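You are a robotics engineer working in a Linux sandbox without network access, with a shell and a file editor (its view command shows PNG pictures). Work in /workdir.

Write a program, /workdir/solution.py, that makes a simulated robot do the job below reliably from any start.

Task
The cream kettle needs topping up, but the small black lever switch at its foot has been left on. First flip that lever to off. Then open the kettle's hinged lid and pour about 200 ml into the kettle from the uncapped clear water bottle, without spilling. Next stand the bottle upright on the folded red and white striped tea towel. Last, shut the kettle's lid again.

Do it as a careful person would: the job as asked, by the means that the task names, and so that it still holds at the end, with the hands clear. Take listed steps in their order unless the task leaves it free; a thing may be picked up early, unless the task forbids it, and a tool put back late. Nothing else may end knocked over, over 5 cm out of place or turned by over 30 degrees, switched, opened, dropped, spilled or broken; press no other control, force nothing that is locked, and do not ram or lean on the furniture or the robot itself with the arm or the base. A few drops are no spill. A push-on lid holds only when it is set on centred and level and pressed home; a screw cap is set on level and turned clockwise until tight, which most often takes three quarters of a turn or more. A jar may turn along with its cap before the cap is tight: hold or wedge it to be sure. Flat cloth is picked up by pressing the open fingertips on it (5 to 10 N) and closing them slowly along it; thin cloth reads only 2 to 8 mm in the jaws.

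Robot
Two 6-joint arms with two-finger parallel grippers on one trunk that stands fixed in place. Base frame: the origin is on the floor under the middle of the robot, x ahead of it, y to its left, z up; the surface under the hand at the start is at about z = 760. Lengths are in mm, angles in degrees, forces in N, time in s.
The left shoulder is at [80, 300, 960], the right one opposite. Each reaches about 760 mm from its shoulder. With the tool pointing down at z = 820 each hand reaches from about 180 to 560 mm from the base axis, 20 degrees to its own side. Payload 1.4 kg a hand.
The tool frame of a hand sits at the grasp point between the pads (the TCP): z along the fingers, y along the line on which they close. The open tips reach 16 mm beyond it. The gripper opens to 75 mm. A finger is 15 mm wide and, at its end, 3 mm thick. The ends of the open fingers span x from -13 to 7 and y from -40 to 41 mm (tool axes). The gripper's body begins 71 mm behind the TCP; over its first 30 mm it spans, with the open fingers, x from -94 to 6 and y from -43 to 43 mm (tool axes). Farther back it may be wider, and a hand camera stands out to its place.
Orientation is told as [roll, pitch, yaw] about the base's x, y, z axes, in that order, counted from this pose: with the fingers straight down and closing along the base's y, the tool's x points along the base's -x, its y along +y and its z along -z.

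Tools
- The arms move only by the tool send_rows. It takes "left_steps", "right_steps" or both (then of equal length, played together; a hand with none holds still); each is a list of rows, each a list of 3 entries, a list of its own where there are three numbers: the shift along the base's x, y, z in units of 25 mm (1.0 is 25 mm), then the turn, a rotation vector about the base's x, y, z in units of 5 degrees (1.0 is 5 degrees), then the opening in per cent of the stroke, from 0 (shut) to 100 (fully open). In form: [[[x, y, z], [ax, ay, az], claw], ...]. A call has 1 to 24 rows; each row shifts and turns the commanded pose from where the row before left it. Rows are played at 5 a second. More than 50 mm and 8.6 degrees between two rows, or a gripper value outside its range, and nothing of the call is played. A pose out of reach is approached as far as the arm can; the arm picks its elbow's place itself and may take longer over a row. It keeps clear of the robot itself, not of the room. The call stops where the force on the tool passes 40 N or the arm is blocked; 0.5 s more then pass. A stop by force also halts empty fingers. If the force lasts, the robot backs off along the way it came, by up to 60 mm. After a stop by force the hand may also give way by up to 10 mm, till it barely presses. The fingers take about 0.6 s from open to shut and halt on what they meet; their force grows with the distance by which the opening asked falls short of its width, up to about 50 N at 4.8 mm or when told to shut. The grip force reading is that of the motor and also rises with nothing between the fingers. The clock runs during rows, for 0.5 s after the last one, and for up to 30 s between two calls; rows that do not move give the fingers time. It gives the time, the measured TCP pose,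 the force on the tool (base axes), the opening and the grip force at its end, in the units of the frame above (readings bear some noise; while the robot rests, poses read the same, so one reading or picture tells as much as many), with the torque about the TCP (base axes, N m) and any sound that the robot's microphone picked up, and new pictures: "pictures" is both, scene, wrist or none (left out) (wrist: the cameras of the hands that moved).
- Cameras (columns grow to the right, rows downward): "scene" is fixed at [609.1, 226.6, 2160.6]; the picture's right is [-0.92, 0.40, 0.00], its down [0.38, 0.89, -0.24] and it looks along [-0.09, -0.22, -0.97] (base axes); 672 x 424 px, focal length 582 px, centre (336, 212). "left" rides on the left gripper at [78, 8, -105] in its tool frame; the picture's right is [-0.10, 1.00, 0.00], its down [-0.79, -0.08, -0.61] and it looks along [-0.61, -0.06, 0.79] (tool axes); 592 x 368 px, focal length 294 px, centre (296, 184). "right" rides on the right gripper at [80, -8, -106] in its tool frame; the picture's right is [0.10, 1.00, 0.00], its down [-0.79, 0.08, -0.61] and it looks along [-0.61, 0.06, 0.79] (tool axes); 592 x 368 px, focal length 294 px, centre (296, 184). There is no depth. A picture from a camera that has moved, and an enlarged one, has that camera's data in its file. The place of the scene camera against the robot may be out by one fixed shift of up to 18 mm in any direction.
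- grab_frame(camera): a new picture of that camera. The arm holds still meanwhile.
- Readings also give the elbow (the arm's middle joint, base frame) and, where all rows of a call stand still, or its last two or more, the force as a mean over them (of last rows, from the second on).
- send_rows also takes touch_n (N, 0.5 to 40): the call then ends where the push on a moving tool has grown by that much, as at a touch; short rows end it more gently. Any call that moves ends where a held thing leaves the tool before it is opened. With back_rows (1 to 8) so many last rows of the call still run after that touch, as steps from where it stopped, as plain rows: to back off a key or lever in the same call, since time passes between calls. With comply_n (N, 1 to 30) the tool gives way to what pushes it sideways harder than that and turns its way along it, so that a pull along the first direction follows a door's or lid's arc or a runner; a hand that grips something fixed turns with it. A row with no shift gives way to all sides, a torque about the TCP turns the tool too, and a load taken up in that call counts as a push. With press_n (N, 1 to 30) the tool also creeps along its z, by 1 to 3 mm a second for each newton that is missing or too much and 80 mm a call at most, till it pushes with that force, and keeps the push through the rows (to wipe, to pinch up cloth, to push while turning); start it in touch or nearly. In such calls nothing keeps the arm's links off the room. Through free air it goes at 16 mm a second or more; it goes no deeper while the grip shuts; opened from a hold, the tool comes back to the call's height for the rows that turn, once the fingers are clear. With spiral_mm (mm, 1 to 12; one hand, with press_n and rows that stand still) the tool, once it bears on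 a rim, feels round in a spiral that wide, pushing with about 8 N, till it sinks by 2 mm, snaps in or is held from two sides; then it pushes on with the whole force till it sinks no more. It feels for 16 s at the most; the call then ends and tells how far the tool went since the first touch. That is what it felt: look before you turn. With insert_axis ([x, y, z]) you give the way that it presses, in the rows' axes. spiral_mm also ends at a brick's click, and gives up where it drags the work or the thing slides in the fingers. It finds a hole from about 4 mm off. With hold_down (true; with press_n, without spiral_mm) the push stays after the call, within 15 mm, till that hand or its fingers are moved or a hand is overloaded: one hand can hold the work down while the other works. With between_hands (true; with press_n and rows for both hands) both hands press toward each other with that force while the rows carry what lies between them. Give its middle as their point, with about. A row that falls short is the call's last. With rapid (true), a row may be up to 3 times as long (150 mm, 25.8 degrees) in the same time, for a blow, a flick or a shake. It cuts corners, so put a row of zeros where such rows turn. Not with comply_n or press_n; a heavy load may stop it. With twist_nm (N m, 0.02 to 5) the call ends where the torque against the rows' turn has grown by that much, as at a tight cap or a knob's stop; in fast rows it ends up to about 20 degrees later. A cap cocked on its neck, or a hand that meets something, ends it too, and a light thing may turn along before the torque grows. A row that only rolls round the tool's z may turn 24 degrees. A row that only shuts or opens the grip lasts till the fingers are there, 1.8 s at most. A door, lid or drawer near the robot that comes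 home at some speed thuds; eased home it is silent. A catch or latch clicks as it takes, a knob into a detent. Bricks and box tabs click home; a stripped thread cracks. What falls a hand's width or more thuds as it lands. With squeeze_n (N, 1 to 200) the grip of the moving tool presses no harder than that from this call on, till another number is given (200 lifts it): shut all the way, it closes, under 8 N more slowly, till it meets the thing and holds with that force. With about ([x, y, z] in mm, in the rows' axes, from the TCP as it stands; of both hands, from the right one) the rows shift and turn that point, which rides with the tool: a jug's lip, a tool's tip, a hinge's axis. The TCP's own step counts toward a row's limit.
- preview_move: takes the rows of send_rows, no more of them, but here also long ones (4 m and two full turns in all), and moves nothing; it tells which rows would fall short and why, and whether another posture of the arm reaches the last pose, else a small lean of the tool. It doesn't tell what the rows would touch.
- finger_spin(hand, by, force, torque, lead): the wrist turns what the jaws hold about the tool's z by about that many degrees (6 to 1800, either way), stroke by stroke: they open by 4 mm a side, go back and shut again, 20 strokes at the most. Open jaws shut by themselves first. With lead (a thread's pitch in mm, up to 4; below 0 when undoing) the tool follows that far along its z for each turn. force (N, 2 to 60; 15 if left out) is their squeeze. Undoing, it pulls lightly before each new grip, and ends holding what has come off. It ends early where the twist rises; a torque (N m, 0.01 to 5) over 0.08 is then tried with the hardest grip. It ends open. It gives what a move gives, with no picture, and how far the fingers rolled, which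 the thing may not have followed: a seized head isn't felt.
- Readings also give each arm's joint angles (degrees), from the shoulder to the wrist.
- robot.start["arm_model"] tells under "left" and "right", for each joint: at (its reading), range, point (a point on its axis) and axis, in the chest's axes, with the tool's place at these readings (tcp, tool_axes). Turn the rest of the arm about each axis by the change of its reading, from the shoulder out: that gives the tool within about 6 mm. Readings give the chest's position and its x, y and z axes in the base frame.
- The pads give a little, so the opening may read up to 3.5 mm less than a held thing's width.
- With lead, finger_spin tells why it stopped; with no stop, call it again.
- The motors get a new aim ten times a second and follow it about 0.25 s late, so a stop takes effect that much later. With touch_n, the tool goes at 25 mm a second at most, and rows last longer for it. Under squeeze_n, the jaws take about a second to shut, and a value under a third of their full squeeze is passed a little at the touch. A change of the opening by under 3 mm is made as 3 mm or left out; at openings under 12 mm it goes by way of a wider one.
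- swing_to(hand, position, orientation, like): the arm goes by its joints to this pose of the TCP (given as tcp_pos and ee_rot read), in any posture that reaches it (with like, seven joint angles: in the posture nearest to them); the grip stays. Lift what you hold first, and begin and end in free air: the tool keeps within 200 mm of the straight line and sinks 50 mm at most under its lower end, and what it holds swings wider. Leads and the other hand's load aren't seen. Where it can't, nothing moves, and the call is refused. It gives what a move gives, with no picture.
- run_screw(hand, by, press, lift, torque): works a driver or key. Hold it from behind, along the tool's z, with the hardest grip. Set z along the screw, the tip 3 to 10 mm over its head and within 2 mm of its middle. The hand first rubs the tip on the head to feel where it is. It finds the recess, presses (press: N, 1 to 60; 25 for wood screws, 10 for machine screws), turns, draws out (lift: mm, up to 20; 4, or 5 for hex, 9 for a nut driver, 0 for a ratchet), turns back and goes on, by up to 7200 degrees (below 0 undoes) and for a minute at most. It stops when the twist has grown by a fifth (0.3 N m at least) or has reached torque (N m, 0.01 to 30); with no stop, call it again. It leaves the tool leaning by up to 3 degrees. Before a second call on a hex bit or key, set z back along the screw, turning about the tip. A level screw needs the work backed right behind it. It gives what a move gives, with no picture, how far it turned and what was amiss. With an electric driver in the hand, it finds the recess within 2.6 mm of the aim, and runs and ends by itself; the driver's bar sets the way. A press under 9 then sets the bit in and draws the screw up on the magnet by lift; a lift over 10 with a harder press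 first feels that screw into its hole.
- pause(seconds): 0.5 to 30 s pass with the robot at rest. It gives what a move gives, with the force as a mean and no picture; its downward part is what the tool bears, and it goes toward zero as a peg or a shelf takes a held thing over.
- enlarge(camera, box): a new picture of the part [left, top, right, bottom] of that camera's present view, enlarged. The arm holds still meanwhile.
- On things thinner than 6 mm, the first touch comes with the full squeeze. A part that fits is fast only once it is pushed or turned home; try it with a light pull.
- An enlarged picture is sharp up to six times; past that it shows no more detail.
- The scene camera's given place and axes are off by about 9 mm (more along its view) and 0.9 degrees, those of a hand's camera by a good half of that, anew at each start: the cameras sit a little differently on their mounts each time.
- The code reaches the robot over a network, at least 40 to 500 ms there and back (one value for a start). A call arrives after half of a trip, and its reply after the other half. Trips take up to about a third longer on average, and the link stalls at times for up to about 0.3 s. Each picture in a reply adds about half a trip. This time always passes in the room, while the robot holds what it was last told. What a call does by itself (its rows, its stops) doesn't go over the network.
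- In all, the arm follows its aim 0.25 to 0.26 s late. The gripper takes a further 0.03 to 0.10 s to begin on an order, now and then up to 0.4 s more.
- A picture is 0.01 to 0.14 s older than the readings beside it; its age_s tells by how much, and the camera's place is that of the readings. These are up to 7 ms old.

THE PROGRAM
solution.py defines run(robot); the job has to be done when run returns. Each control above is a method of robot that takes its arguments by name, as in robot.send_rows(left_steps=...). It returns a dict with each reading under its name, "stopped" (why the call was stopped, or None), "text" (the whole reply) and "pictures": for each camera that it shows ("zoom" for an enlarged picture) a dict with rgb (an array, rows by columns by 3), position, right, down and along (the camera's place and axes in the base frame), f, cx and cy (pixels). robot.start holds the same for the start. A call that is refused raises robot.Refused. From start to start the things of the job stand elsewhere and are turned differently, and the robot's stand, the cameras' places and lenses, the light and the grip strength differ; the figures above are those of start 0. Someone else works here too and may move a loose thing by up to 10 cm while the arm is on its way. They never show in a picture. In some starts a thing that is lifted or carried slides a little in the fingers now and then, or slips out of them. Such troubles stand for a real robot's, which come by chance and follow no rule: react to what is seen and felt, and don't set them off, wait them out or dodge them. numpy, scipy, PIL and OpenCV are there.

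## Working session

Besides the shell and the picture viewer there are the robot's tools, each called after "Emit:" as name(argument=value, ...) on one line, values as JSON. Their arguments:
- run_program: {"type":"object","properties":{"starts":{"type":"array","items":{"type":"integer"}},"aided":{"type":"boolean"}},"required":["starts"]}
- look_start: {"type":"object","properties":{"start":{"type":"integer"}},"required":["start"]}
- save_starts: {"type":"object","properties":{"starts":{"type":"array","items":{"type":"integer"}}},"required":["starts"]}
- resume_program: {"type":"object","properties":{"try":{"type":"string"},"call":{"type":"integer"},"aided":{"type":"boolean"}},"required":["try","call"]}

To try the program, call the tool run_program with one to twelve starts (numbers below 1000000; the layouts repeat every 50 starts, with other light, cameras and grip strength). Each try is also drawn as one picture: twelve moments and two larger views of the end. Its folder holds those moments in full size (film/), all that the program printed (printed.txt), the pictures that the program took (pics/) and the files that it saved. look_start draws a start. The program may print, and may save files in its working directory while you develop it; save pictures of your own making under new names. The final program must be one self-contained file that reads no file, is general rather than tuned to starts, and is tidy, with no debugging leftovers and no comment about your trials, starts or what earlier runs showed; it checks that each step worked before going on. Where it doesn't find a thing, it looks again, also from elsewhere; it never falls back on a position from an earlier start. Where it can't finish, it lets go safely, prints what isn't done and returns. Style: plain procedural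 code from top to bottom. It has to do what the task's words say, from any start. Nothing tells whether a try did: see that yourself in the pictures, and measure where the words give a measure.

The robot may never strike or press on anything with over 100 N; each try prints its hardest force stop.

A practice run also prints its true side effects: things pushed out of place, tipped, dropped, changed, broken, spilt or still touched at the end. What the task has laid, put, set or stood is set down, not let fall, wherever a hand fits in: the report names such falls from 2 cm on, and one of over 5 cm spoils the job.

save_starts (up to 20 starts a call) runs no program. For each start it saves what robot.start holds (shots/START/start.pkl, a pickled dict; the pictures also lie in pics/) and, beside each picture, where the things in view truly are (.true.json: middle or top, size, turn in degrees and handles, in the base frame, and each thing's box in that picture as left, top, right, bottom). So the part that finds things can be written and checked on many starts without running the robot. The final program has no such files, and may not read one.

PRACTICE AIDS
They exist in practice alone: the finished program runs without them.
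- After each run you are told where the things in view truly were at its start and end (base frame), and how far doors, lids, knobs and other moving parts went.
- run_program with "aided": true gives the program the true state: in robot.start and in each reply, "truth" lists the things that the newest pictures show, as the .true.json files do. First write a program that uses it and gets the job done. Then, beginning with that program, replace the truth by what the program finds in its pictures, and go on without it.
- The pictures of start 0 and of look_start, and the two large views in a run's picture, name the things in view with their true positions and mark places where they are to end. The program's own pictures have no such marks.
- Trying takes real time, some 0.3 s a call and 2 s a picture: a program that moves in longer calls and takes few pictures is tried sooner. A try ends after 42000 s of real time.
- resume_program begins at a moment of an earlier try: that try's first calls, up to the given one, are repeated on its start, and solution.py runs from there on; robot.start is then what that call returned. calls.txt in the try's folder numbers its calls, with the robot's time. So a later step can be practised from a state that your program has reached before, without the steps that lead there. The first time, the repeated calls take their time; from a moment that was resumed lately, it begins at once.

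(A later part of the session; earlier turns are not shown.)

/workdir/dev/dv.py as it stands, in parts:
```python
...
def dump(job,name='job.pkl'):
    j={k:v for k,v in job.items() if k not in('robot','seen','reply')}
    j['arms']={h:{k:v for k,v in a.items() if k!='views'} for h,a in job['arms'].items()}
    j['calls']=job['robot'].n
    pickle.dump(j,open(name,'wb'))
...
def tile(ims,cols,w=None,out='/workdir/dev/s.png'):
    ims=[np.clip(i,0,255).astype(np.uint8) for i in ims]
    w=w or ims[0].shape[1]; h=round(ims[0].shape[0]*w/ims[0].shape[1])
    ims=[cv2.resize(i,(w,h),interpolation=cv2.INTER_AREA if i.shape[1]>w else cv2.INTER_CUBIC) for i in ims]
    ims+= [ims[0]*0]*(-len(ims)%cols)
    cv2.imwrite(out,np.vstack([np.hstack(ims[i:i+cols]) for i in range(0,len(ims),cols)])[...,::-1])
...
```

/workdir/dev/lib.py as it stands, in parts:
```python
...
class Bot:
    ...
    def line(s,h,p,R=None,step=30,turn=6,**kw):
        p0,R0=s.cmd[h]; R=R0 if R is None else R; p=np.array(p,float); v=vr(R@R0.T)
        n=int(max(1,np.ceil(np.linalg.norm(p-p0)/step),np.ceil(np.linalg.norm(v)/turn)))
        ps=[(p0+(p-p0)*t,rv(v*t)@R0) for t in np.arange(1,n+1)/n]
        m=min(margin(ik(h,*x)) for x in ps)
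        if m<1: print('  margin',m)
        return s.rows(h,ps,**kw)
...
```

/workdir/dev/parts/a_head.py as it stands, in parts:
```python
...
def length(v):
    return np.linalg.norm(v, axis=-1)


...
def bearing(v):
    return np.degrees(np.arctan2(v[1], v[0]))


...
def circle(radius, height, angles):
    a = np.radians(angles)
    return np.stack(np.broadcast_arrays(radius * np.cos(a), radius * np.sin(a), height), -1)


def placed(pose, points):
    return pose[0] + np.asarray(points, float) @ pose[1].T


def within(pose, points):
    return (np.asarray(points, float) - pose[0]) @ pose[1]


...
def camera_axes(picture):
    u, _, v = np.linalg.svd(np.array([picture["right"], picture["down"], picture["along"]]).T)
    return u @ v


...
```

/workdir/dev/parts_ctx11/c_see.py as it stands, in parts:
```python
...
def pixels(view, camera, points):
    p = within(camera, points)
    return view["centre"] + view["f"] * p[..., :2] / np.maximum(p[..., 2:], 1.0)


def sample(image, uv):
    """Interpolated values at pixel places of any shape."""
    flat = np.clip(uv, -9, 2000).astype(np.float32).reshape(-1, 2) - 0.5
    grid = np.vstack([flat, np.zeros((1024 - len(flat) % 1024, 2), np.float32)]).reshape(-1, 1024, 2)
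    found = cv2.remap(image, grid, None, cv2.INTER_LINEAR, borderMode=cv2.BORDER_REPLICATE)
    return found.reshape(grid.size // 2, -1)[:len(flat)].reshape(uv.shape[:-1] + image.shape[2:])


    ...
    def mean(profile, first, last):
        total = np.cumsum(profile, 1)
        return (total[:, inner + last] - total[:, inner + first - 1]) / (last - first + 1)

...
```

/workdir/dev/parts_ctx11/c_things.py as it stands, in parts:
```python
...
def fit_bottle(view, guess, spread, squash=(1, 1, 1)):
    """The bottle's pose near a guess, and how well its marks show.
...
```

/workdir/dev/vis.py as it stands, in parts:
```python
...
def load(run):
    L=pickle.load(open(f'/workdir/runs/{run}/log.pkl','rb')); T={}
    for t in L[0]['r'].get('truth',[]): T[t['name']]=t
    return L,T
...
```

Emit:
run_program(starts=[209,210,211,212,213,215])

```text
start 209: the program ran to its end; ended at 697 s after 294 calls; force stops 0; side effects: none; picture: runs/050_start209/film.png
truly, at the start (base frame, mm): kettle switch middle [504.0, -165.0, 789.0], turned to 14.0 degrees (shut 0.0, open 14.0); kettle lid middle [601.0, -113.0, 975.0], turned to -0.0 degrees (shut 0.0, open 82.0); water bottle middle [352.0, 111.0, 866.0], turned 155.0 degrees; kettle middle [600.0, -141.0, 874.0], turned -90.0 degrees; folded tea towel middle [323.0, -99.0, 768.0], turned -78.0 degrees; lid middle [350.0, -350.0, 766.0], turned -90.0 degrees; teaspoon middle [490.0, -220.0, 767.0], turned -78.0 degrees; dial middle [430.0, -450.0, 808.0], turned to 0.0 degrees (shut 0.0, open 355.0); kitchen timer middle [430.0, -450.0, 777.0], turned -90.0 degrees; coffee jar middle [300.0, -500.0, 841.0], turned -90.0 degrees; sponge middle [540.0, -510.0, 776.0]; creased handkerchief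 middle [668.0, 247.0, 777.0], its own corners [[526.0, 385.0, 778.0], [528.0, 126.0, 780.0], [793.0, 120.0, 777.0], [791.0, 379.0, 781.0]], 100% lying open; table ironing board middle [665.0, 250.0, 768.0], turned -90.0 degrees; kettle base middle [600.0, -110.0, 771.0], turned -90.0 degrees; mobile phone middle [525.0, 575.0, 765.0], turned 76.0 degrees; spray bottle trigger middle [664.0, -474.0, 985.0], turned to -0.0 degrees (shut 0.0, open 20.0)
truly, at the end (base frame, mm): kettle switch middle [503.0, -165.0, 798.0], turned to 0.0 degrees (shut 0.0, open 14.0); kettle lid middle [601.0, -114.0, 975.0], turned to -0.0 degrees (shut 0.0, open 82.0); water bottle middle [321.0, -100.0, 883.0], turned -180.0 degrees; kettle middle [600.0, -142.0, 874.0], turned -91.0 degrees; folded tea towel middle [323.0, -99.0, 768.0], turned -78.0 degrees; lid middle [300.0, -500.0, 913.0], turned -90.0 degrees; coffee jar middle [300.0, -500.0, 841.0], turned -90.0 degrees; lid middle [350.0, -350.0, 766.0], turned -90.0 degrees; dial middle [430.0, -450.0, 808.0], turned to 0.0 degrees (shut 0.0, open 355.0); kitchen timer middle [430.0, -450.0, 777.0], turned -90.0 degrees; teaspoon middle [490.0, -220.0, 767.0], turned -78.0 degrees; spray bottle trigger middle [664.0, -474.0, 985.0], turned to -0.0 degrees (shut 0.0, open 20.0); sponge middle [540.0, -510.0, 776.0]
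truly, parts that move: kettle switch turns from 0 (shut) to 14 (open) degrees: 14 at the start, -0 to 14 on the way, 0 at the end; kettle lid turns from 0 (shut) to 82 (open) degrees: -0 at the start, -0 to 82 on the way, -0 at the end; dial turns from 0 (shut) to 355 (open) degrees: 0 at the start, 0 to 0 on the way, 0 at the end; spray bottle trigger turns from 0 (shut) to 20 (open) degrees: -0 at the start, -0 to -0 on the way, -0 at the end; desk fan speed dial turns from 0 (shut) to 120 (open) degrees: 0 at the start, 0 to 0 on the way, 0 at the end; desk fan vanes turns from 0 (shut) to 180 (open) degrees: 0 at the start, 0 to 0 on the way, 0 at the end
Done; about 205 ml were poured.

start 210: the program ran to its end; ended at 735 s after 318 calls; force stops 0; side effects: none; picture: runs/050_start210/film.png
truly, at the start (base frame, mm): kettle switch middle [554.0, -165.0, 789.0], turned to 14.0 degrees (shut 0.0, open 14.0); kettle lid middle [651.0, -113.0, 975.0], turned to -0.0 degrees (shut 0.0, open 82.0); water bottle middle [349.0, 73.0, 866.0], turned -153.0 degrees; kettle middle [650.0, -141.0, 874.0], turned -90.0 degrees; folded tea towel middle [380.0, -121.0, 768.0], turned -3.0 degrees; lid middle [400.0, -350.0, 766.0], turned -90.0 degrees; dial middle [480.0, -450.0, 808.0], turned to 0.0 degrees (shut 0.0, open 355.0); teaspoon middle [540.0, -220.0, 767.0], turned -78.0 degrees; kitchen timer middle [480.0, -450.0, 777.0], turned -90.0 degrees; coffee jar middle [350.0, -500.0, 841.0], turned -90.0 degrees; sponge middle [590.0, -510.0, 776.0]; kettle base middle [650.0, -110.0, 771.0], turned -90.0 degrees; table ironing board middle [715.0, 250.0, 768.0], turned -90.0 degrees; creased handkerchief middle [718.0, 247.0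, 777.0], its own corners [[576.0, 385.0, 778.0], [578.0, 126.0, 780.0], [843.0, 120.0, 777.0], [841.0, 379.0, 781.0]], 100% lying open; mobile phone middle [575.0, 575.0, 765.0], turned 76.0 degrees; spray bottle trigger middle [714.0, -474.0, 985.0], turned to -0.0 degrees (shut 0.0, open 20.0)
truly, at the end (base frame, mm): kettle switch middle [555.0, -163.0, 798.0], turned to 0.0 degrees (shut 0.0, open 14.0); kettle lid middle [652.0, -112.0, 975.0], turned to -0.0 degrees (shut 0.0, open 82.0); water bottle middle [372.0, -125.0, 883.0], turned -129.0 degrees; kettle middle [652.0, -140.0, 874.0], turned -90.0 degrees; folded tea towel middle [380.0, -121.0, 768.0], turned -3.0 degrees; lid middle [350.0, -500.0, 913.0], turned -90.0 degrees; coffee jar middle [350.0, -500.0, 841.0], turned -90.0 degrees; lid middle [400.0, -350.0, 766.0], turned -90.0 degrees; dial middle [480.0, -450.0, 808.0], turned to 0.0 degrees (shut 0.0, open 355.0); kitchen timer middle [480.0, -450.0, 777.0], turned -90.0 degrees; teaspoon middle [540.0, -220.0, 767.0], turned -78.0 degrees
truly, parts that move: kettle switch turns from 0 (shut) to 14 (open) degrees: 14 at the start, -0 to 14 on the way, 0 at the end; kettle lid turns from 0 (shut) to 82 (open) degrees: -0 at the start, -0 to 82 on the way, -0 at the end; dial turns from 0 (shut) to 355 (open) degrees: 0 at the start, 0 to 0 on the way, 0 at the end; spray bottle trigger turns from 0 (shut) to 20 (open) degrees: -0 at the start, -0 to -0 on the way, -0 at the end; desk fan vanes turns from 0 (shut) to 180 (open) degrees: 0 at the start, 0 to 0 on the way, 0 at the end; desk fan speed dial turns from 0 (shut) to 120 (open) degrees: 0 at the start, 0 to 0 on the way, 0 at the end
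Done; about 225 ml were poured.

start 211: the program ran to its end; ended at 678 s after 290 calls; force stops 0; side effects: none; picture: runs/050_start211/film.png
truly, at the start (base frame, mm): kettle switch middle [604.0, -115.0, 789.0], turned to 14.0 degrees (shut 0.0, open 14.0); kettle lid middle [701.0, -63.0, 975.0], turned to -0.0 degrees (shut 0.0, open 82.0); water bottle middle [429.0, 187.0, 866.0], turned 158.0 degrees; kettle middle [700.0, -91.0, 874.0], turned -90.0 degrees; folded tea towel middle [404.0, -97.0, 768.0], turned -162.0 degrees; lid middle [450.0, -300.0, 766.0], turned -90.0 degrees; lid middle [400.0, -450.0, 913.0], turned -90.0 degrees; coffee jar middle [400.0, -450.0, 841.0], turned -90.0 degrees; dial middle [530.0, -400.0, 808.0], turned to 0.0 degrees (shut 0.0, open 355.0); kitchen timer middle [530.0, -400.0, 777.0], turned -90.0 degrees; teaspoon middle [590.0, -170.0, 767.0], turned -78.0 degrees; sponge middle [640.0, -460.0, 776.0]; creased handkerchief middle [768.0, 297.0, 777.0], its own corners [[626.0, 435.0, 778.0], [628.0, 176.0, 780.0], [893.0, 170.0, 777.0], [891.0, 429.0, 781.0]], 100% lying open; table ironing board middle [765.0, 300.0, 768.0], turned -90.0 degrees; spray bottle trigger middle [764.0, -424.0, 985.0], turned to -0.0 degrees (shut 0.0, open 20.0); kettle base middle [700.0, -60.0, 771.0], turned -90.0 degrees
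truly, at the end (base frame, mm): kettle switch middle [605.0, -110.0, 798.0], turned to 0.0 degrees (shut 0.0, open 14.0); kettle lid middle [704.0, -61.0, 975.0], turned to -0.0 degrees (shut 0.0, open 82.0); water bottle middle [395.0, -102.0, 883.0], turned 166.0 degrees; kettle middle [702.0, -89.0, 874.0], turned -92.0 degrees; folded tea towel middle [404.0, -97.0, 768.0], turned -162.0 degrees; lid middle [400.0, -450.0, 913.0], turned -90.0 degrees; coffee jar middle [400.0, -450.0, 841.0], turned -90.0 degrees; lid middle [450.0, -300.0, 766.0], turned -90.0 degrees; dial middle [530.0, -400.0, 808.0], turned to 0.0 degrees (shut 0.0, open 355.0); kitchen timer middle [530.0, -400.0, 777.0], turned -90.0 degrees; teaspoon middle [590.0, -170.0, 767.0], turned -78.0 degrees
truly, parts that move: kettle switch turns from 0 (shut) to 14 (open) degrees: 14 at the start, -0 to 14 on the way, 0 at the end; kettle lid turns from 0 (shut) to 82 (open) degrees: -0 at the start, -0 to 82 on the way, -0 at the end; dial turns from 0 (shut) to 355 (open) degrees: 0 at the start, 0 to 0 on the way, 0 at the end; spray bottle trigger turns from 0 (shut) to 20 (open) degrees: -0 at the start, -0 to -0 on the way, -0 at the end; desk fan speed dial turns from 0 (shut) to 120 (open) degrees: 0 at the start, 0 to 0 on the way, 0 at the end; desk fan vanes turns from 0 (shut) to 180 (open) degrees: 0 at the start, 0 to 0 on the way, 0 at the end
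Done; about 190 ml were poured.

start 212: the program ran to its end; ended at 756 s after 321 calls; force stops 0; side effects: none; picture: runs/050_start212/film.png
truly, at the start (base frame, mm): kettle switch middle [554.0, -65.0, 789.0], turned to 14.0 degrees (shut 0.0, open 14.0); kettle lid middle [651.0, -13.0, 975.0], turned to -0.0 degrees (shut 0.0, open 82.0); water bottle middle [500.0, 289.0, 866.0], turned 24.0 degrees; kettle middle [650.0, -41.0, 874.0], turned -90.0 degrees; folded tea towel middle [371.0, -29.0, 768.0], turned 20.0 degrees; lid middle [350.0, -400.0, 913.0], turned -90.0 degrees; coffee jar middle [350.0, -400.0, 841.0], turned -90.0 degrees; lid middle [400.0, -250.0, 766.0], turned -90.0 degrees; dial middle [480.0, -350.0, 808.0], turned to 0.0 degrees (shut 0.0, open 355.0); kitchen timer middle [480.0, -350.0, 777.0], turned -90.0 degrees; teaspoon middle [540.0, -120.0, 767.0], turned -78.0 degrees; sponge middle [590.0, -410.0, 776.0]; spray bottle trigger middle [714.0, -374.0, 985.0], turned to -0.0 degrees (shut 0.0, open 20.0); spray bottle middle [720.0, -410.0, 895.0], turned -80.0 degrees; kettle base middle [650.0, -10.0, 771.0], turned -90.0 degrees; creased handkerchief middle [718.0, 347.0, 777.0], its own corners [[576.0, 485.0, 778.0], [578.0, 226.0, 780.0], [843.0, 220.0, 777.0], [841.0, 479.0, 781.0]], 100% lying open
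truly, at the end (base frame, mm): kettle switch middle [551.0, -57.0, 798.0], turned to 0.0 degrees (shut 0.0, open 14.0); kettle lid middle [650.0, -10.0, 975.0], turned to -0.0 degrees (shut 0.0, open 82.0); water bottle middle [369.0, -30.0, 883.0], turned -17.0 degrees; kettle middle [648.0, -38.0, 874.0], turned -93.0 degrees; folded tea towel middle [371.0, -29.0, 768.0], turned 20.0 degrees; lid middle [350.0, -400.0, 913.0], turned -90.0 degrees; coffee jar middle [350.0, -400.0, 841.0], turned -90.0 degrees; lid middle [400.0, -250.0, 766.0], turned -90.0 degrees; dial middle [480.0, -350.0, 808.0], turned to 0.0 degrees (shut 0.0, open 355.0); kitchen timer middle [480.0, -350.0, 777.0], turned -90.0 degrees; teaspoon middle [540.0, -120.0, 767.0], turned -78.0 degrees
truly, parts that move: kettle switch turns from 0 (shut) to 14 (open) degrees: 14 at the start, -0 to 14 on the way, 0 at the end; kettle lid turns from 0 (shut) to 82 (open) degrees: -0 at the start, -0 to 82 on the way, -0 at the end; dial turns from 0 (shut) to 355 (open) degrees: 0 at the start, 0 to 0 on the way, 0 at the end; spray bottle trigger turns from 0 (shut) to 20 (open) degrees: -0 at the start, -0 to -0 on the way, -0 at the end; desk fan vanes turns from 0 (shut) to 180 (open) degrees: 0 at the start, 0 to 0 on the way, 0 at the end; desk fan speed dial turns from 0 (shut) to 120 (open) degrees: 0 at the start, 0 to 0 on the way, 0 at the end
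Done; about 197 ml were poured.

start 213: the program ran to its end; ended at 738 s after 306 calls; force stops 0; side effects: none; picture: runs/050_start213/film.png
truly, at the start (base frame, mm): kettle switch middle [504.0, -165.0, 789.0], turned to 14.0 degrees (shut 0.0, open 14.0); kettle lid middle [601.0, -113.0, 975.0], turned to -0.0 degrees (shut 0.0, open 82.0); water bottle middle [410.0, 216.0, 866.0], turned 129.0 degrees; kettle middle [600.0, -141.0, 874.0], turned -90.0 degrees; folded tea towel middle [310.0, -40.0, 768.0], turned 10.0 degrees; lid middle [350.0, -350.0, 766.0], turned -90.0 degrees; teaspoon middle [490.0, -220.0, 767.0], turned -78.0 degrees; dial middle [430.0, -450.0, 808.0], turned to 0.0 degrees (shut 0.0, open 355.0); kitchen timer middle [430.0, -450.0, 777.0], turned -90.0 degrees; lid middle [300.0, -500.0, 913.0], turned -90.0 degrees; sponge middle [540.0, -510.0, 776.0]; creased handkerchief middle [668.0, 247.0, 777.0], its own corners [[526.0, 385.0, 778.0], [528.0, 126.0, 780.0], [793.0, 120.0, 777.0], [791.0, 379.0, 781.0]], 100% lying open; table ironing board middle [665.0, 250.0, 768.0], turned -90.0 degrees; kettle base middle [600.0, -110.0, 771.0], turned -90.0 degrees; mobile phone middle [525.0, 575.0, 765.0], turned 76.0 degrees; spray bottle trigger middle [664.0, -474.0, 985.0], turned to -0.0 degrees (shut 0.0, open 20.0)
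truly, at the end (base frame, mm): kettle switch middle [505.0, -157.0, 798.0], turned to 0.0 degrees (shut 0.0, open 14.0); kettle lid middle [604.0, -110.0, 975.0], turned to -0.0 degrees (shut 0.0, open 82.0); water bottle middle [304.0, -50.0, 883.0], turned 157.0 degrees; kettle middle [602.0, -138.0, 874.0], turned -93.0 degrees; folded tea towel middle [310.0, -40.0, 768.0], turned 10.0 degrees; lid middle [300.0, -500.0, 913.0], turned -90.0 degrees; lid middle [350.0, -350.0, 766.0], turned -90.0 degrees; coffee jar middle [300.0, -500.0, 841.0], turned -90.0 degrees; dial middle [430.0, -450.0, 808.0], turned to 0.0 degrees (shut 0.0, open 355.0); kitchen timer middle [430.0, -450.0, 777.0], turned -90.0 degrees; teaspoon middle [490.0, -220.0, 767.0], turned -78.0 degrees; spray bottle trigger middle [664.0, -474.0, 985.0], turned to -0.0 degrees (shut 0.0, open 20.0); sponge middle [540.0, -510.0, 776.0]
truly, parts that move: kettle switch turns from 0 (shut) to 14 (open) degrees: 14 at the start, -0 to 14 on the way, 0 at the end; kettle lid turns from 0 (shut) to 82 (open) degrees: -0 at the start, -0 to 82 on the way, -0 at the end; dial turns from 0 (shut) to 355 (open) degrees: 0 at the start, 0 to 0 on the way, 0 at the end; spray bottle trigger turns from 0 (shut) to 20 (open) degrees: -0 at the start, -0 to -0 on the way, -0 at the end; desk fan speed dial turns from 0 (shut) to 120 (open) degrees: 0 at the start, 0 to 0 on the way, 0 at the end; desk fan vanes turns from 0 (shut) to 180 (open) degrees: 0 at the start, 0 to 0 on the way, 0 at the end
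Done; about 189 ml were poured.

start 215: the program ran to its end; ended at 792 s after 344 calls; force stops 0; side effects: none; picture: runs/050_start215/film.png
truly, at the start (base frame, mm): kettle switch middle [504.0, -115.0, 789.0], turned to 14.0 degrees (shut 0.0, open 14.0); kettle lid middle [601.0, -63.0, 975.0], turned to -0.0 degrees (shut 0.0, open 82.0); water bottle middle [417.0, 238.0, 866.0], turned -64.0 degrees; kettle middle [600.0, -91.0, 874.0], turned -90.0 degrees; folded tea towel middle [274.0, -114.0, 768.0], turned 177.0 degrees; lid middle [350.0, -300.0, 766.0], turned -90.0 degrees; dial middle [430.0, -400.0, 808.0], turned to 0.0 degrees (shut 0.0, open 355.0); kitchen timer middle [430.0, -400.0, 777.0], turned -90.0 degrees; lid middle [300.0, -450.0, 913.0], turned -90.0 degrees; teaspoon middle [490.0, -170.0, 767.0], turned -78.0 degrees; coffee jar middle [300.0, -450.0, 841.0], turned -90.0 degrees; creased handkerchief middle [668.0, 297.0, 777.0], its own corners [[526.0, 435.0, 778.0], [528.0, 176.0, 780.0], [793.0, 170.0, 777.0], [791.0, 429.0, 781.0]], 100% lying open; table ironing board middle [665.0, 300.0, 768.0], turned -90.0 degrees; sponge middle [540.0, -460.0, 776.0]; spray bottle trigger middle [664.0, -424.0, 985.0], turned to -0.0 degrees (shut 0.0, open 20.0); spray bottle middle [670.0, -460.0, 895.0], turned -80.0 degrees
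truly, at the end (base frame, mm): kettle switch middle [504.0, -113.0, 798.0], turned to 0.0 degrees (shut 0.0, open 14.0); kettle lid middle [602.0, -62.0, 975.0], turned to -0.0 degrees (shut 0.0, open 82.0); water bottle middle [271.0, -113.0, 883.0], turned -94.0 degrees; kettle middle [601.0, -90.0, 874.0], turned -91.0 degrees; folded tea towel middle [274.0, -114.0, 768.0], turned 177.0 degrees; lid middle [300.0, -450.0, 913.0], turned -90.0 degrees; coffee jar middle [300.0, -450.0, 841.0], turned -90.0 degrees; lid middle [350.0, -300.0, 766.0], turned -90.0 degrees; dial middle [430.0, -400.0, 808.0], turned to 0.0 degrees (shut 0.0, open 355.0); kitchen timer middle [430.0, -400.0, 777.0], turned -90.0 degrees; teaspoon middle [490.0, -170.0, 767.0], turned -78.0 degrees; spray bottle trigger middle [664.0, -424.0, 985.0], turned to -0.0 degrees (shut 0.0, open 20.0); sponge middle [540.0, -460.0, 776.0]
truly, parts that move: kettle switch turns from 0 (shut) to 14 (open) degrees: 14 at the start, -0 to 14 on the way, 0 at the end; kettle lid turns from 0 (shut) to 82 (open) degrees: -0 at the start, -0 to 82 on the way, -0 at the end; dial turns from 0 (shut) to 355 (open) degrees: 0 at the start, 0 to 0 on the way, 0 at the end; spray bottle trigger turns from 0 (shut) to 20 (open) degrees: -0 at the start, -0 to -0 on the way, -0 at the end; desk fan speed dial turns from 0 (shut) to 120 (open) degrees: 0 at the start, 0 to 0 on the way, 0 at the end; desk fan vanes turns from 0 (shut) to 180 (open) degrees: 0 at the start, 0 to 0 on the way, 0 at the end
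Done; about 193 ml were poured.
```

```bash
cd /workdir/dev; export OMP_NUM_THREADS=1; cat ../runs/050_start210/pics/$(ls ../runs/050_start210/pics | grep zoom.json | head -1); echo; cat > t110.py <<'E'
import sys,glob,cv2,numpy as np,os
run=sys.argv[1]
fs=sorted(glob.glob(f'/workdir/runs/{run}/pics/*.png'))[-30:]
ims=[]
for f in fs:
    im=cv2.resize(cv2.imread(f),(296,184),interpolation=cv2.INTER_AREA); cv2.putText(im,os.path.basename(f)[:-4],(2,12),0,.45,(0,255,0),1); ims.append(im)
cv2.imwrite('s.png',np.vstack([np.hstack(ims[i:i+5]) for i in range(0,30,5)]))
E
python3 t110.py 050_start210
```

```text
{"position": [201.9, -161.1, 1068.6], "right": [-0.8816, 0.4681, -0.0595], "down": [0.021, 0.1651, 0.9861], "along": [0.4714, 0.8681, -0.1554], "f": 538.7, "cx": 300.6, "cy": 336.9, "age_s": 0.015}
```

View /workdir/dev/s.png

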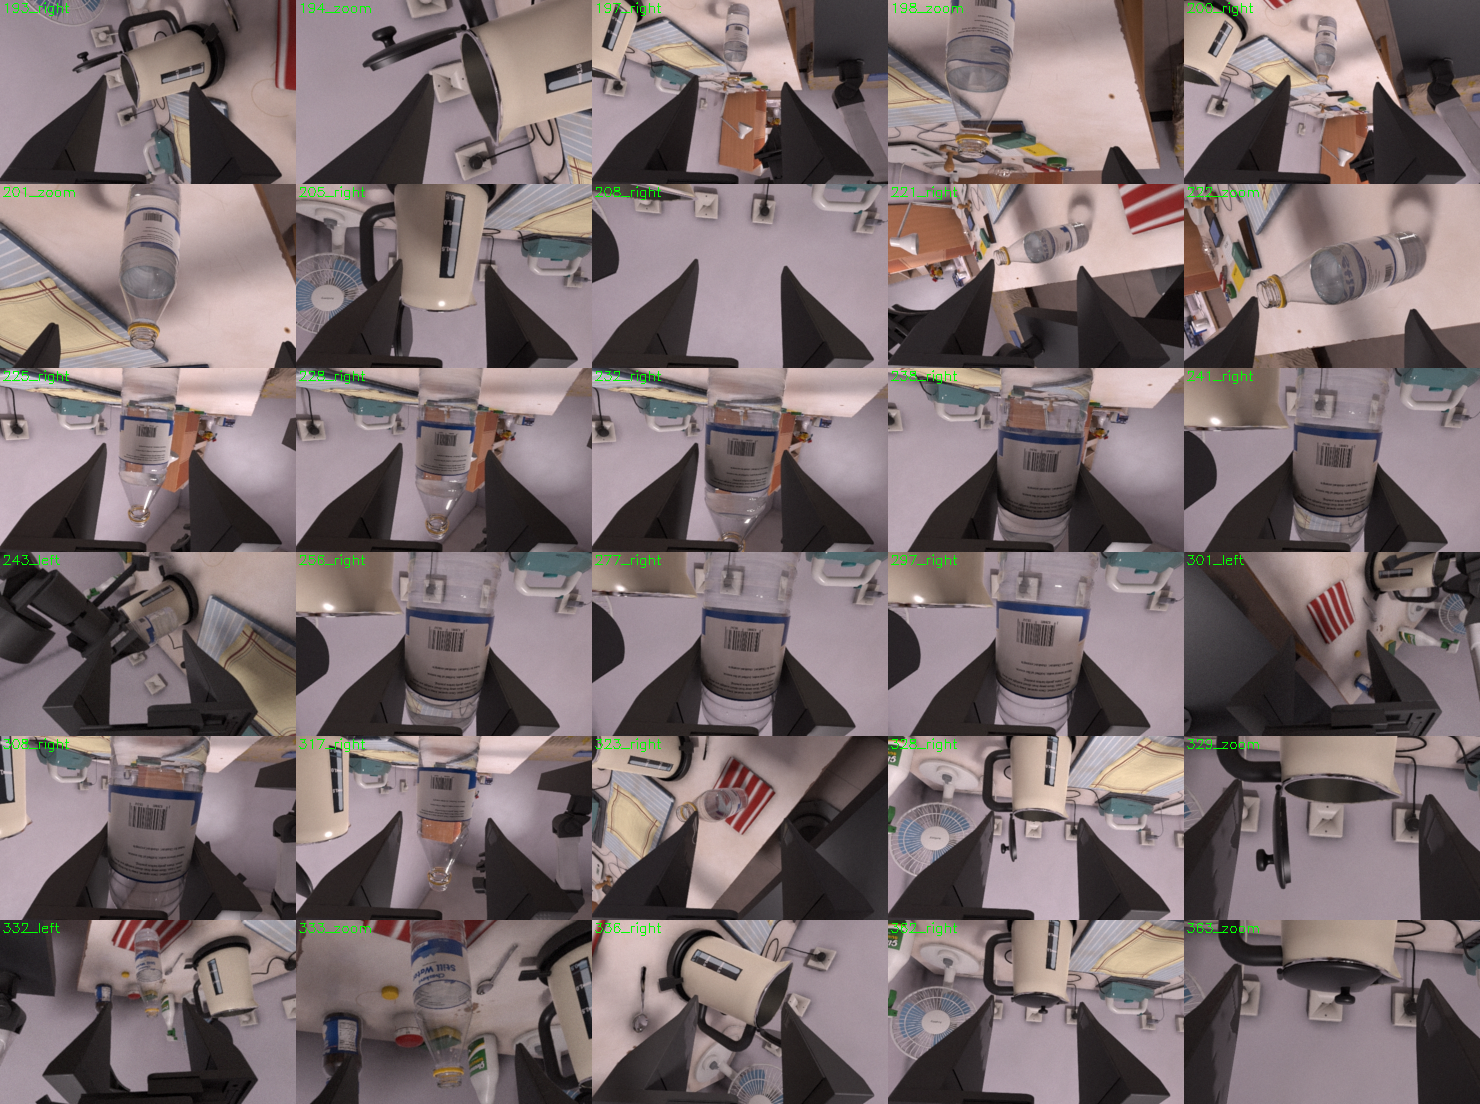

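```bash
cd /workdir/dev; cp ../solution.py final_v1.py; cmp final_v1.py ../runs/050_start210/solution.py && echo same; for r in 050_start210 050_start213 049_start200 049_start207; do echo $r; grep -v send_rows ../runs/$r/calls.txt | awk '$1>150{printf "%s:%s ",$1,substr($4,1,4)}'; echo; done
cat > probe.py <<'E'
import numpy as np, pickle
from scipy.spatial.transform import Rotation
def run(robot):
    s=robot.start
    hand=[h for h in('left','right') if s[h+'_finger_gap']<70][0]
    R=Rotation.from_euler('xyz',s[hand+'_ee_rot'],degrees=True).as_matrix()@np.diag([-1.,1,-1])
    ax=R[:,2]*[1,1,0]; ax/=np.linalg.norm(ax)
    to_k=np.r_[KETTLE,0]-np.array(s[hand+'_tcp_pos'])*[1,1,0]
    if np.cross(ax,[0,0,1])@to_k<0: ax=-ax
    out=[]; done=0
    for t in (0,20,35,45,55,60):
        if t>done:
            n=int(np.ceil((t-done)/1.5))
            robot.send_rows(**{hand+'_steps':[[[0,0,.03],(ax*(t-done)/n/5).tolist(),0]]*n+[[[0,0,0],[0,0,0],0]]*8}); done=t
        r=robot.grab_frame(camera=hand); out.append((t,hand,r))
    pickle.dump(out,open('probe.pkl','wb'))
E
```

```text
same
050_start210
159:grab 160:enla 163:grab 164:enla 166:grab 167:enla 170:grab 173:grab 185:grab 186:enla 188:grab 191:grab 195:grab 201:grab 203:grab 205:grab 217:grab 237:grab 255:grab 259:grab 265:grab 274:grab 280:grab 284:grab 285:enla 288:grab 289:enla 292:grab 316:grab 317:enla 
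050_start213
166:grab 167:enla 170:grab 171:enla 172:enla 175:grab 177:grab 189:grab 190:enla 191:enla 193:grab 196:grab 198:grab 205:grab 208:grab 210:grab 224:grab 243:grab 245:grab 249:grab 257:grab 263:grab 267:grab 268:enla 272:grab 273:enla 277:grab 304:grab 305:enla 
049_start200
154:grab 155:enla 158:grab 159:enla 162:grab 165:grab 176:grab 177:enla 181:grab 185:grab 188:grab 194:grab 196:grab 198:grab 209:grab 229:grab 248:grab 250:grab 254:grab 263:grab 268:grab 271:grab 272:enla 275:grab 276:enla 280:grab 303:grab 304:enla 
049_start207
155:grab 156:enla 159:grab 160:enla 164:grab 167:grab 178:grab 179:enla 180:enla 182:grab 184:grab 188:grab 194:grab 196:grab 198:grab 211:grab 230:grab 233:grab 238:grab 247:grab 253:grab 257:grab 258:enla 261:grab 262:enla 266:grab 290:grab 291:enla 
```

```bash
cd /workdir/dev; (echo "KETTLE=(625,-110)"; cat probe.py) > ../solution.py
```

```text
(no output)
```

Emit:
resume_program(try="050_start210", call=255)

```text
start 210: the program ran to its end; ended at 612 s after 11 calls; force stops 0; side effects: water tipped; water is still touched; picture: runs/051_start210/film.png
truly, at the start (base frame, mm): kettle switch middle [554.0, -165.0, 789.0], turned to 14.0 degrees (shut 0.0, open 14.0); kettle lid middle [651.0, -113.0, 975.0], turned to -0.0 degrees (shut 0.0, open 82.0); water bottle middle [349.0, 73.0, 866.0], turned -153.0 degrees; kettle middle [650.0, -141.0, 874.0], turned -90.0 degrees; folded tea towel middle [380.0, -121.0, 768.0], turned -3.0 degrees; lid middle [400.0, -350.0, 766.0], turned -90.0 degrees; dial middle [480.0, -450.0, 808.0], turned to 0.0 degrees (shut 0.0, open 355.0); teaspoon middle [540.0, -220.0, 767.0], turned -78.0 degrees; kitchen timer middle [480.0, -450.0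, 777.0], turned -90.0 degrees; coffee jar middle [350.0, -500.0, 841.0], turned -90.0 degrees; sponge middle [590.0, -510.0, 776.0]; kettle base middle [650.0, -110.0, 771.0], turned -90.0 degrees; table ironing board middle [715.0, 250.0, 768.0], turned -90.0 degrees; creased handkerchief middle [718.0, 247.0, 777.0], its own corners [[576.0, 385.0, 778.0], [578.0, 126.0, 780.0], [843.0, 120.0, 777.0], [841.0, 379.0, 781.0]], 100% lying open; mobile phone middle [575.0, 575.0, 765.0], turned 76.0 degrees; spray bottle trigger middle [714.0, -474.0, 985.0], turned to -0.0 degrees (shut 0.0, open 20.0)
truly, at the end (base frame, mm): kettle switch middle [556.0, -165.0, 798.0], turned to 0.0 degrees (shut 0.0, open 14.0); kettle lid middle [653.0, -162.0, 1032.0], turned to 82.0 degrees (shut 0.0, open 82.0); water bottle middle [571.0, 15.0, 1013.0], turned 169.0 degrees; kettle middle [653.0, -140.0, 874.0], turned -90.0 degrees; folded tea towel middle [380.0, -121.0, 768.0], turned -3.0 degrees; kettle base middle [650.0, -110.0, 771.0], turned -90.0 degrees; kettle cord middle [813.0, -109.0, 791.0]; creased handkerchief middle [718.0, 247.0, 777.0], its own corners [[576.0, 385.0, 778.0], [578.0, 126.0, 780.0], [843.0, 120.0, 777.0], [841.0, 379.0, 781.0]], 100% lying open; table ironing board middle [715.0, 250.0, 768.0], turned -90.0 degrees; teaspoon middle [540.0, -220.0, 767.0], turned -78.0 degrees; kettle plug middle [940.0, -15.0, 781.0], turned -88.0 degrees
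truly, parts that move: kettle switch turns from 0 (shut) to 14 (open) degrees: 14 at the start, -0 to 14 on the way, 0 at the end; kettle lid turns from 0 (shut) to 82 (open) degrees: -0 at the start, -0 to 82 on the way, 82 at the end; dial turns from 0 (shut) to 355 (open) degrees: 0 at the start, 0 to 0 on the way, 0 at the end; spray bottle trigger turns from 0 (shut) to 20 (open) degrees: -0 at the start, -0 to -0 on the way, -0 at the end; desk fan vanes turns from 0 (shut) to 180 (open) degrees: 0 at the start, 0 to 0 on the way, 0 at the end
```

Emit:
resume_program(try="050_start213", call=243)

```text
start 213: the program ran to its end; ended at 603 s after 11 calls; force stops 0; side effects: water tipped; water is still touched; picture: runs/052_start213/film.png
truly, at the start (base frame, mm): kettle switch middle [504.0, -165.0, 789.0], turned to 14.0 degrees (shut 0.0, open 14.0); kettle lid middle [601.0, -113.0, 975.0], turned to -0.0 degrees (shut 0.0, open 82.0); water bottle middle [410.0, 216.0, 866.0], turned 129.0 degrees; kettle middle [600.0, -141.0, 874.0], turned -90.0 degrees; folded tea towel middle [310.0, -40.0, 768.0], turned 10.0 degrees; lid middle [350.0, -350.0, 766.0], turned -90.0 degrees; teaspoon middle [490.0, -220.0, 767.0], turned -78.0 degrees; dial middle [430.0, -450.0, 808.0], turned to 0.0 degrees (shut 0.0, open 355.0); kitchen timer middle [430.0, -450.0, 777.0], turned -90.0 degrees; lid middle [300.0, -500.0, 913.0], turned -90.0 degrees; sponge middle [540.0, -510.0, 776.0]; creased handkerchief middle [668.0, 247.0, 777.0], its own corners [[526.0, 385.0, 778.0], [528.0, 126.0, 780.0], [793.0, 120.0, 777.0], [791.0, 379.0, 781.0]], 100% lying open; table ironing board middle [665.0, 250.0, 768.0], turned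 -90.0 degrees; kettle base middle [600.0, -110.0, 771.0], turned -90.0 degrees; mobile phone middle [525.0, 575.0, 765.0], turned 76.0 degrees; spray bottle trigger middle [664.0, -474.0, 985.0], turned to -0.0 degrees (shut 0.0, open 20.0)
truly, at the end (base frame, mm): kettle switch middle [506.0, -159.0, 798.0], turned to 0.0 degrees (shut 0.0, open 14.0); kettle lid middle [603.0, -160.0, 1032.0], turned to 82.0 degrees (shut 0.0, open 82.0); water bottle middle [530.0, 12.0, 999.0], turned 51.0 degrees; kettle middle [603.0, -138.0, 874.0], turned -92.0 degrees; folded tea towel middle [310.0, -40.0, 768.0], turned 10.0 degrees; kettle base middle [600.0, -110.0, 771.0], turned -90.0 degrees; kettle cord middle [763.0, -109.0, 791.0]; creased handkerchief middle [668.0, 247.0, 777.0], its own corners [[526.0, 385.0, 778.0], [528.0, 126.0, 780.0], [793.0, 120.0, 777.0], [791.0, 379.0, 781.0]], 100% lying open; table ironing board middle [665.0, 250.0, 768.0], turned -90.0 degrees; teaspoon middle [490.0, -220.0, 767.0], turned -78.0 degrees; kettle plug middle [890.0, -15.0, 781.0], turned -88.0 degrees; iron cord middle [921.0, 101.0, 777.0]
truly, parts that move: kettle switch turns from 0 (shut) to 14 (open) degrees: 14 at the start, -0 to 14 on the way, 0 at the end; kettle lid turns from 0 (shut) to 82 (open) degrees: -0 at the start, -0 to 82 on the way, 82 at the end; dial turns from 0 (shut) to 355 (open) degrees: 0 at the start, 0 to 0 on the way, 0 at the end; spray bottle trigger turns from 0 (shut) to 20 (open) degrees: -0 at the start, -0 to -0 on the way, -0 at the end; desk fan speed dial turns from 0 (shut) to 120 (open) degrees: 0 at the start, 0 to 0 on the way, 0 at the end; desk fan vanes turns from 0 (shut) to 180 (open) degrees: 0 at the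 start, 0 to 0 on the way, 0 at the end
```

```bash
cd /workdir/dev; cp final_v1.py ../solution.py; ls ../runs | tail -3
```

```text
050_start215
051_start210
052_start213
```

```bash
cd /workdir/dev; export OMP_NUM_THREADS=1; cat > t111.py <<'E'
from dv import *
ims=[]
for run in sys.argv[1:]:
    for t,hand,r in pickle.load(open(f'/workdir/runs/{run}/probe.pkl','rb')):
        im=r['pictures'][hand]['rgb'][::-1,::-1][:,150:450].astype(np.float32); im=np.clip((im-im.mean())*1.5+140,0,255).astype(np.uint8).copy()
        cv2.putText(im,f'{run[4:]} {t}',(2,14),0,.5,(0,160,0),2); ims.append(im)
tile(ims,6,300)
E
python3 t111.py 051_start210 052_start213
```

```text
(no output)
```

View /workdir/dev/s.png

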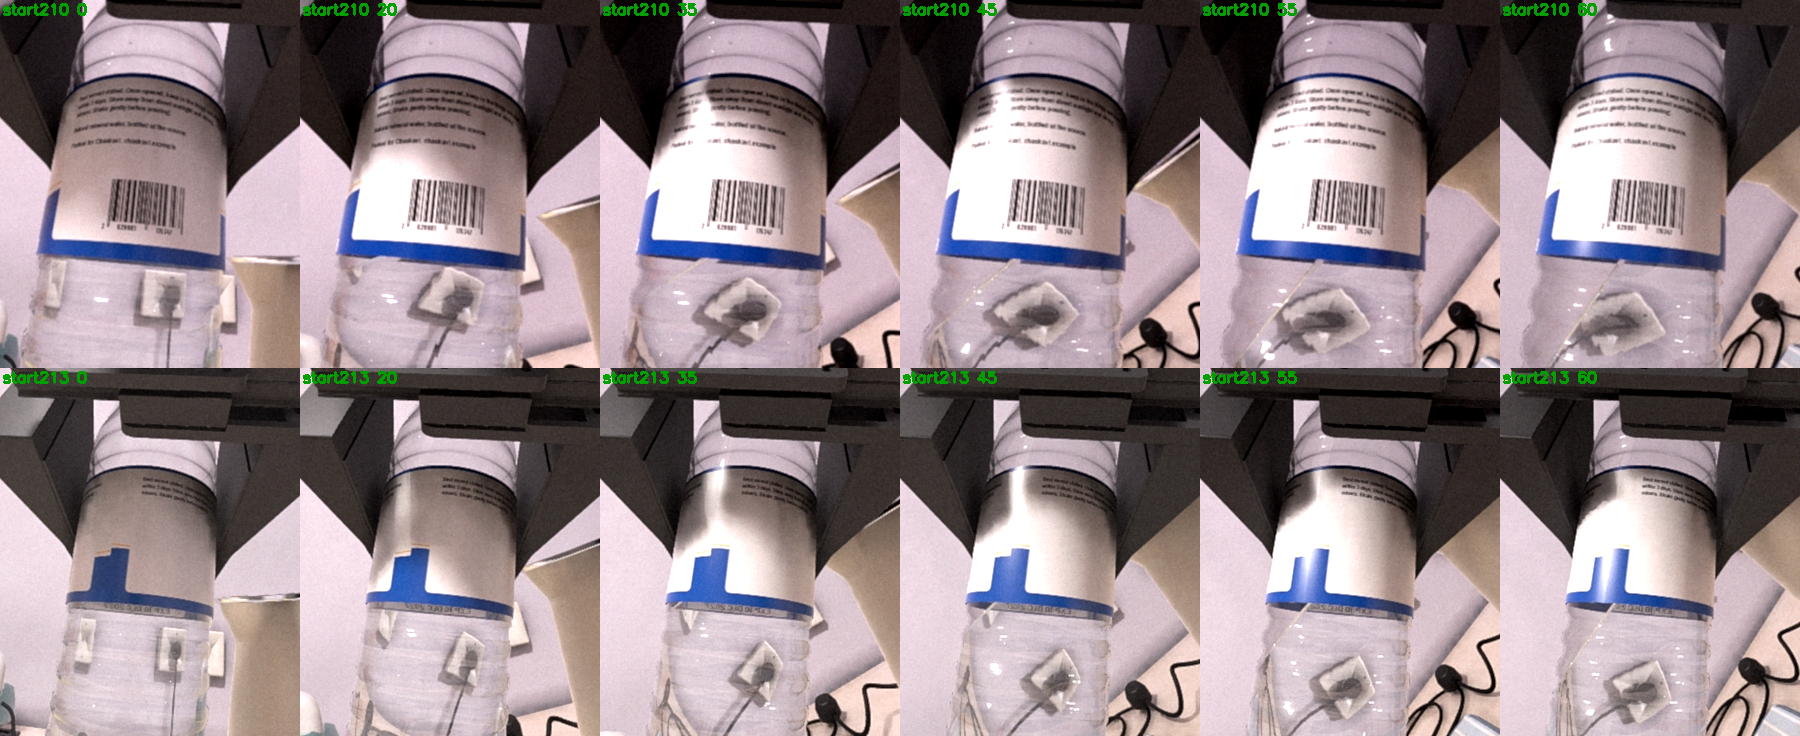

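```bash
cd /workdir/dev; export OMP_NUM_THREADS=1; cat > t112.py <<'E'
# level before pouring: near wall unrolled, from the side pictures taken just before the grip
from dv import *
import json
def view_of(f):
    j=json.load(open(f[:-4]+'.json')); rgb=cv2.imread(f)[...,::-1].astype(np.float32)
    v=dict(rgb=rgb,f=j['f'],centre=np.array([j['cx'],j['cy']],float),camera=(np.array(j['position']),camera_axes(j)),free=np.ones(rgb.shape[:2],np.float32))
    sm=np.log(cv2.GaussianBlur(rgb,(0,0),1.)+8); light=cv2.GaussianBlur(rgb.mean(2),(0,0),.6); br=np.percentile(light,85)
    tones=sm[...,:2]-sm[...,1:]; v['red'],v['yellow']=np.moveaxis(tones-np.median(tones[light>br],axis=0),2,0); v['light']=light/br
    return v
ims=[]
for run,xy in (('050_start210',(349,73)),('050_start213',(410,216))):
    foot=np.r_[xy,760.]; got=[]
    for f in sorted(glob.glob(f'/workdir/runs/{run}/pics/*t.png')):
        j=json.load(open(f[:-4]+'.json')); e=np.array(j['position'])
        if 130<length((e-foot)[:2])<260 and e[2]<860: got.append(f)
    for f in got[:3]:
        v=view_of(f); p,sh=fit_bottle(v,(foot,np.eye(3)),[14,14,14,4,4,0]); p,sh=fit_bottle(v,p,[4,4,4,2,2,0])
        e=within(p,v['camera'][0]); print(f[-14:],sh.round(2),e)
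        a,z=np.meshgrid(bearing(e)+np.linspace(-75,75,280),160-np.arange(660)/6)
        im=sample(v['rgb'],pixels(v,v['camera'],placed(p,circle(32,z,a)))); im=np.clip((im-im.mean())*1.8+140,0,255).astype(np.uint8).copy()
        for h in range(50,160,5):
            y=int((160-h)*6); cv2.line(im,(0,y),(14,y),(255,0,0),1); cv2.line(im,(265,y),(279,y),(255,0,0),1)
            if h%10==0: cv2.putText(im,str(h),(0,y-2),0,.4,(255,0,0),1)
        cv2.putText(im,run[4:],(90,15),0,.5,(0,120,0),2); ims.append(im)
tile(ims,6,280)
E
python3 t112.py
```

```text
/225_right.png [0.1 0.7 0.3 0.6] [-105.  -155.3   62.1]
/228_right.png [0.1 0.6 0.3 0.8] [ -93.3 -142.    53.9]
/232_right.png [0.  0.5 0.3 0.9] [ -76.1 -116.9   56.7]
/232_right.png [0.1 0.6 0.4 0.7] [-106.5 -178.8   66. ]
/235_right.png [0.  0.6 0.3 0.7] [ -95.1 -162.2   52.9]
/237_right.png [0.  0.6 0.3 0.6] [ -77.5 -137.    53.6]
```

View /workdir/dev/s.png

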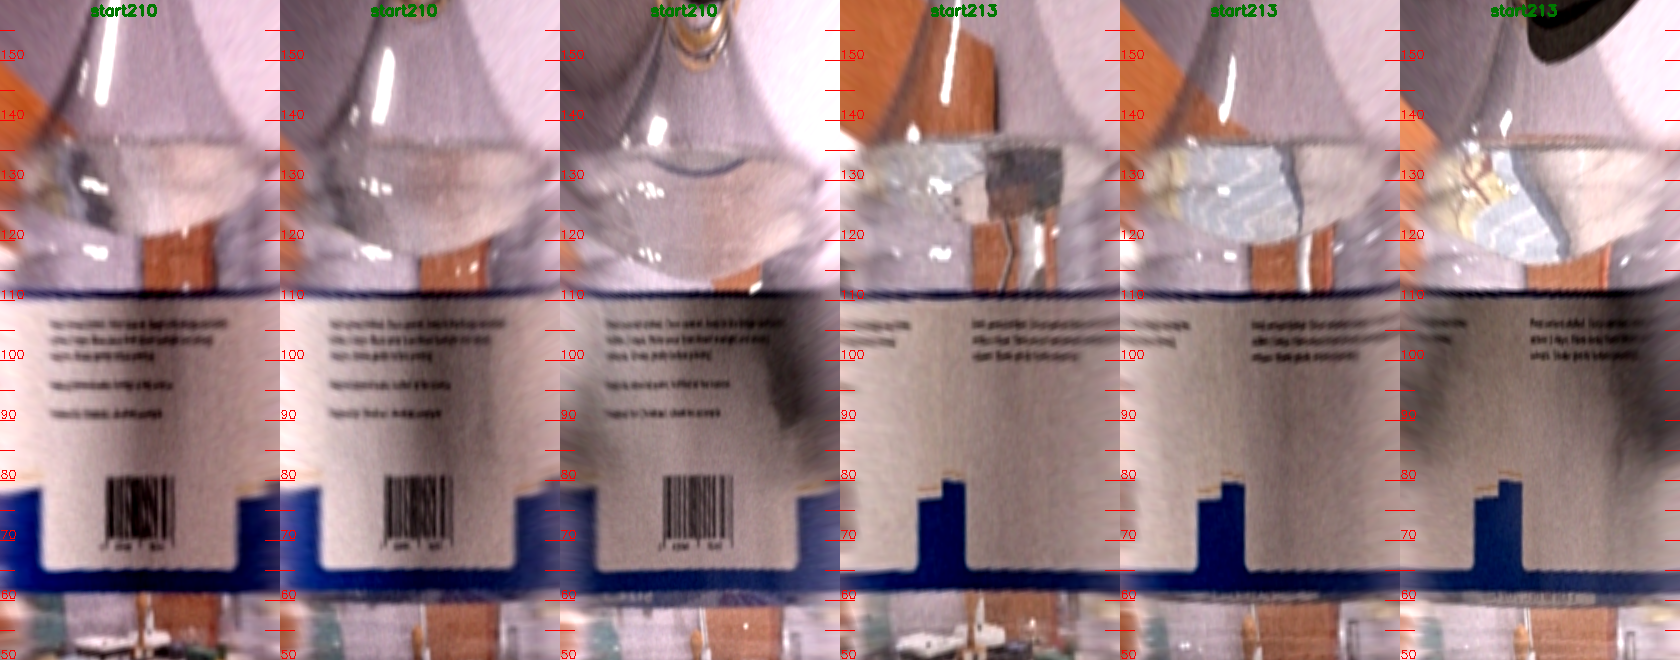

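```bash
cd /workdir; cmp solution.py runs/050_start209/solution.py && echo "final build in place"
```

```text
final build in place
```

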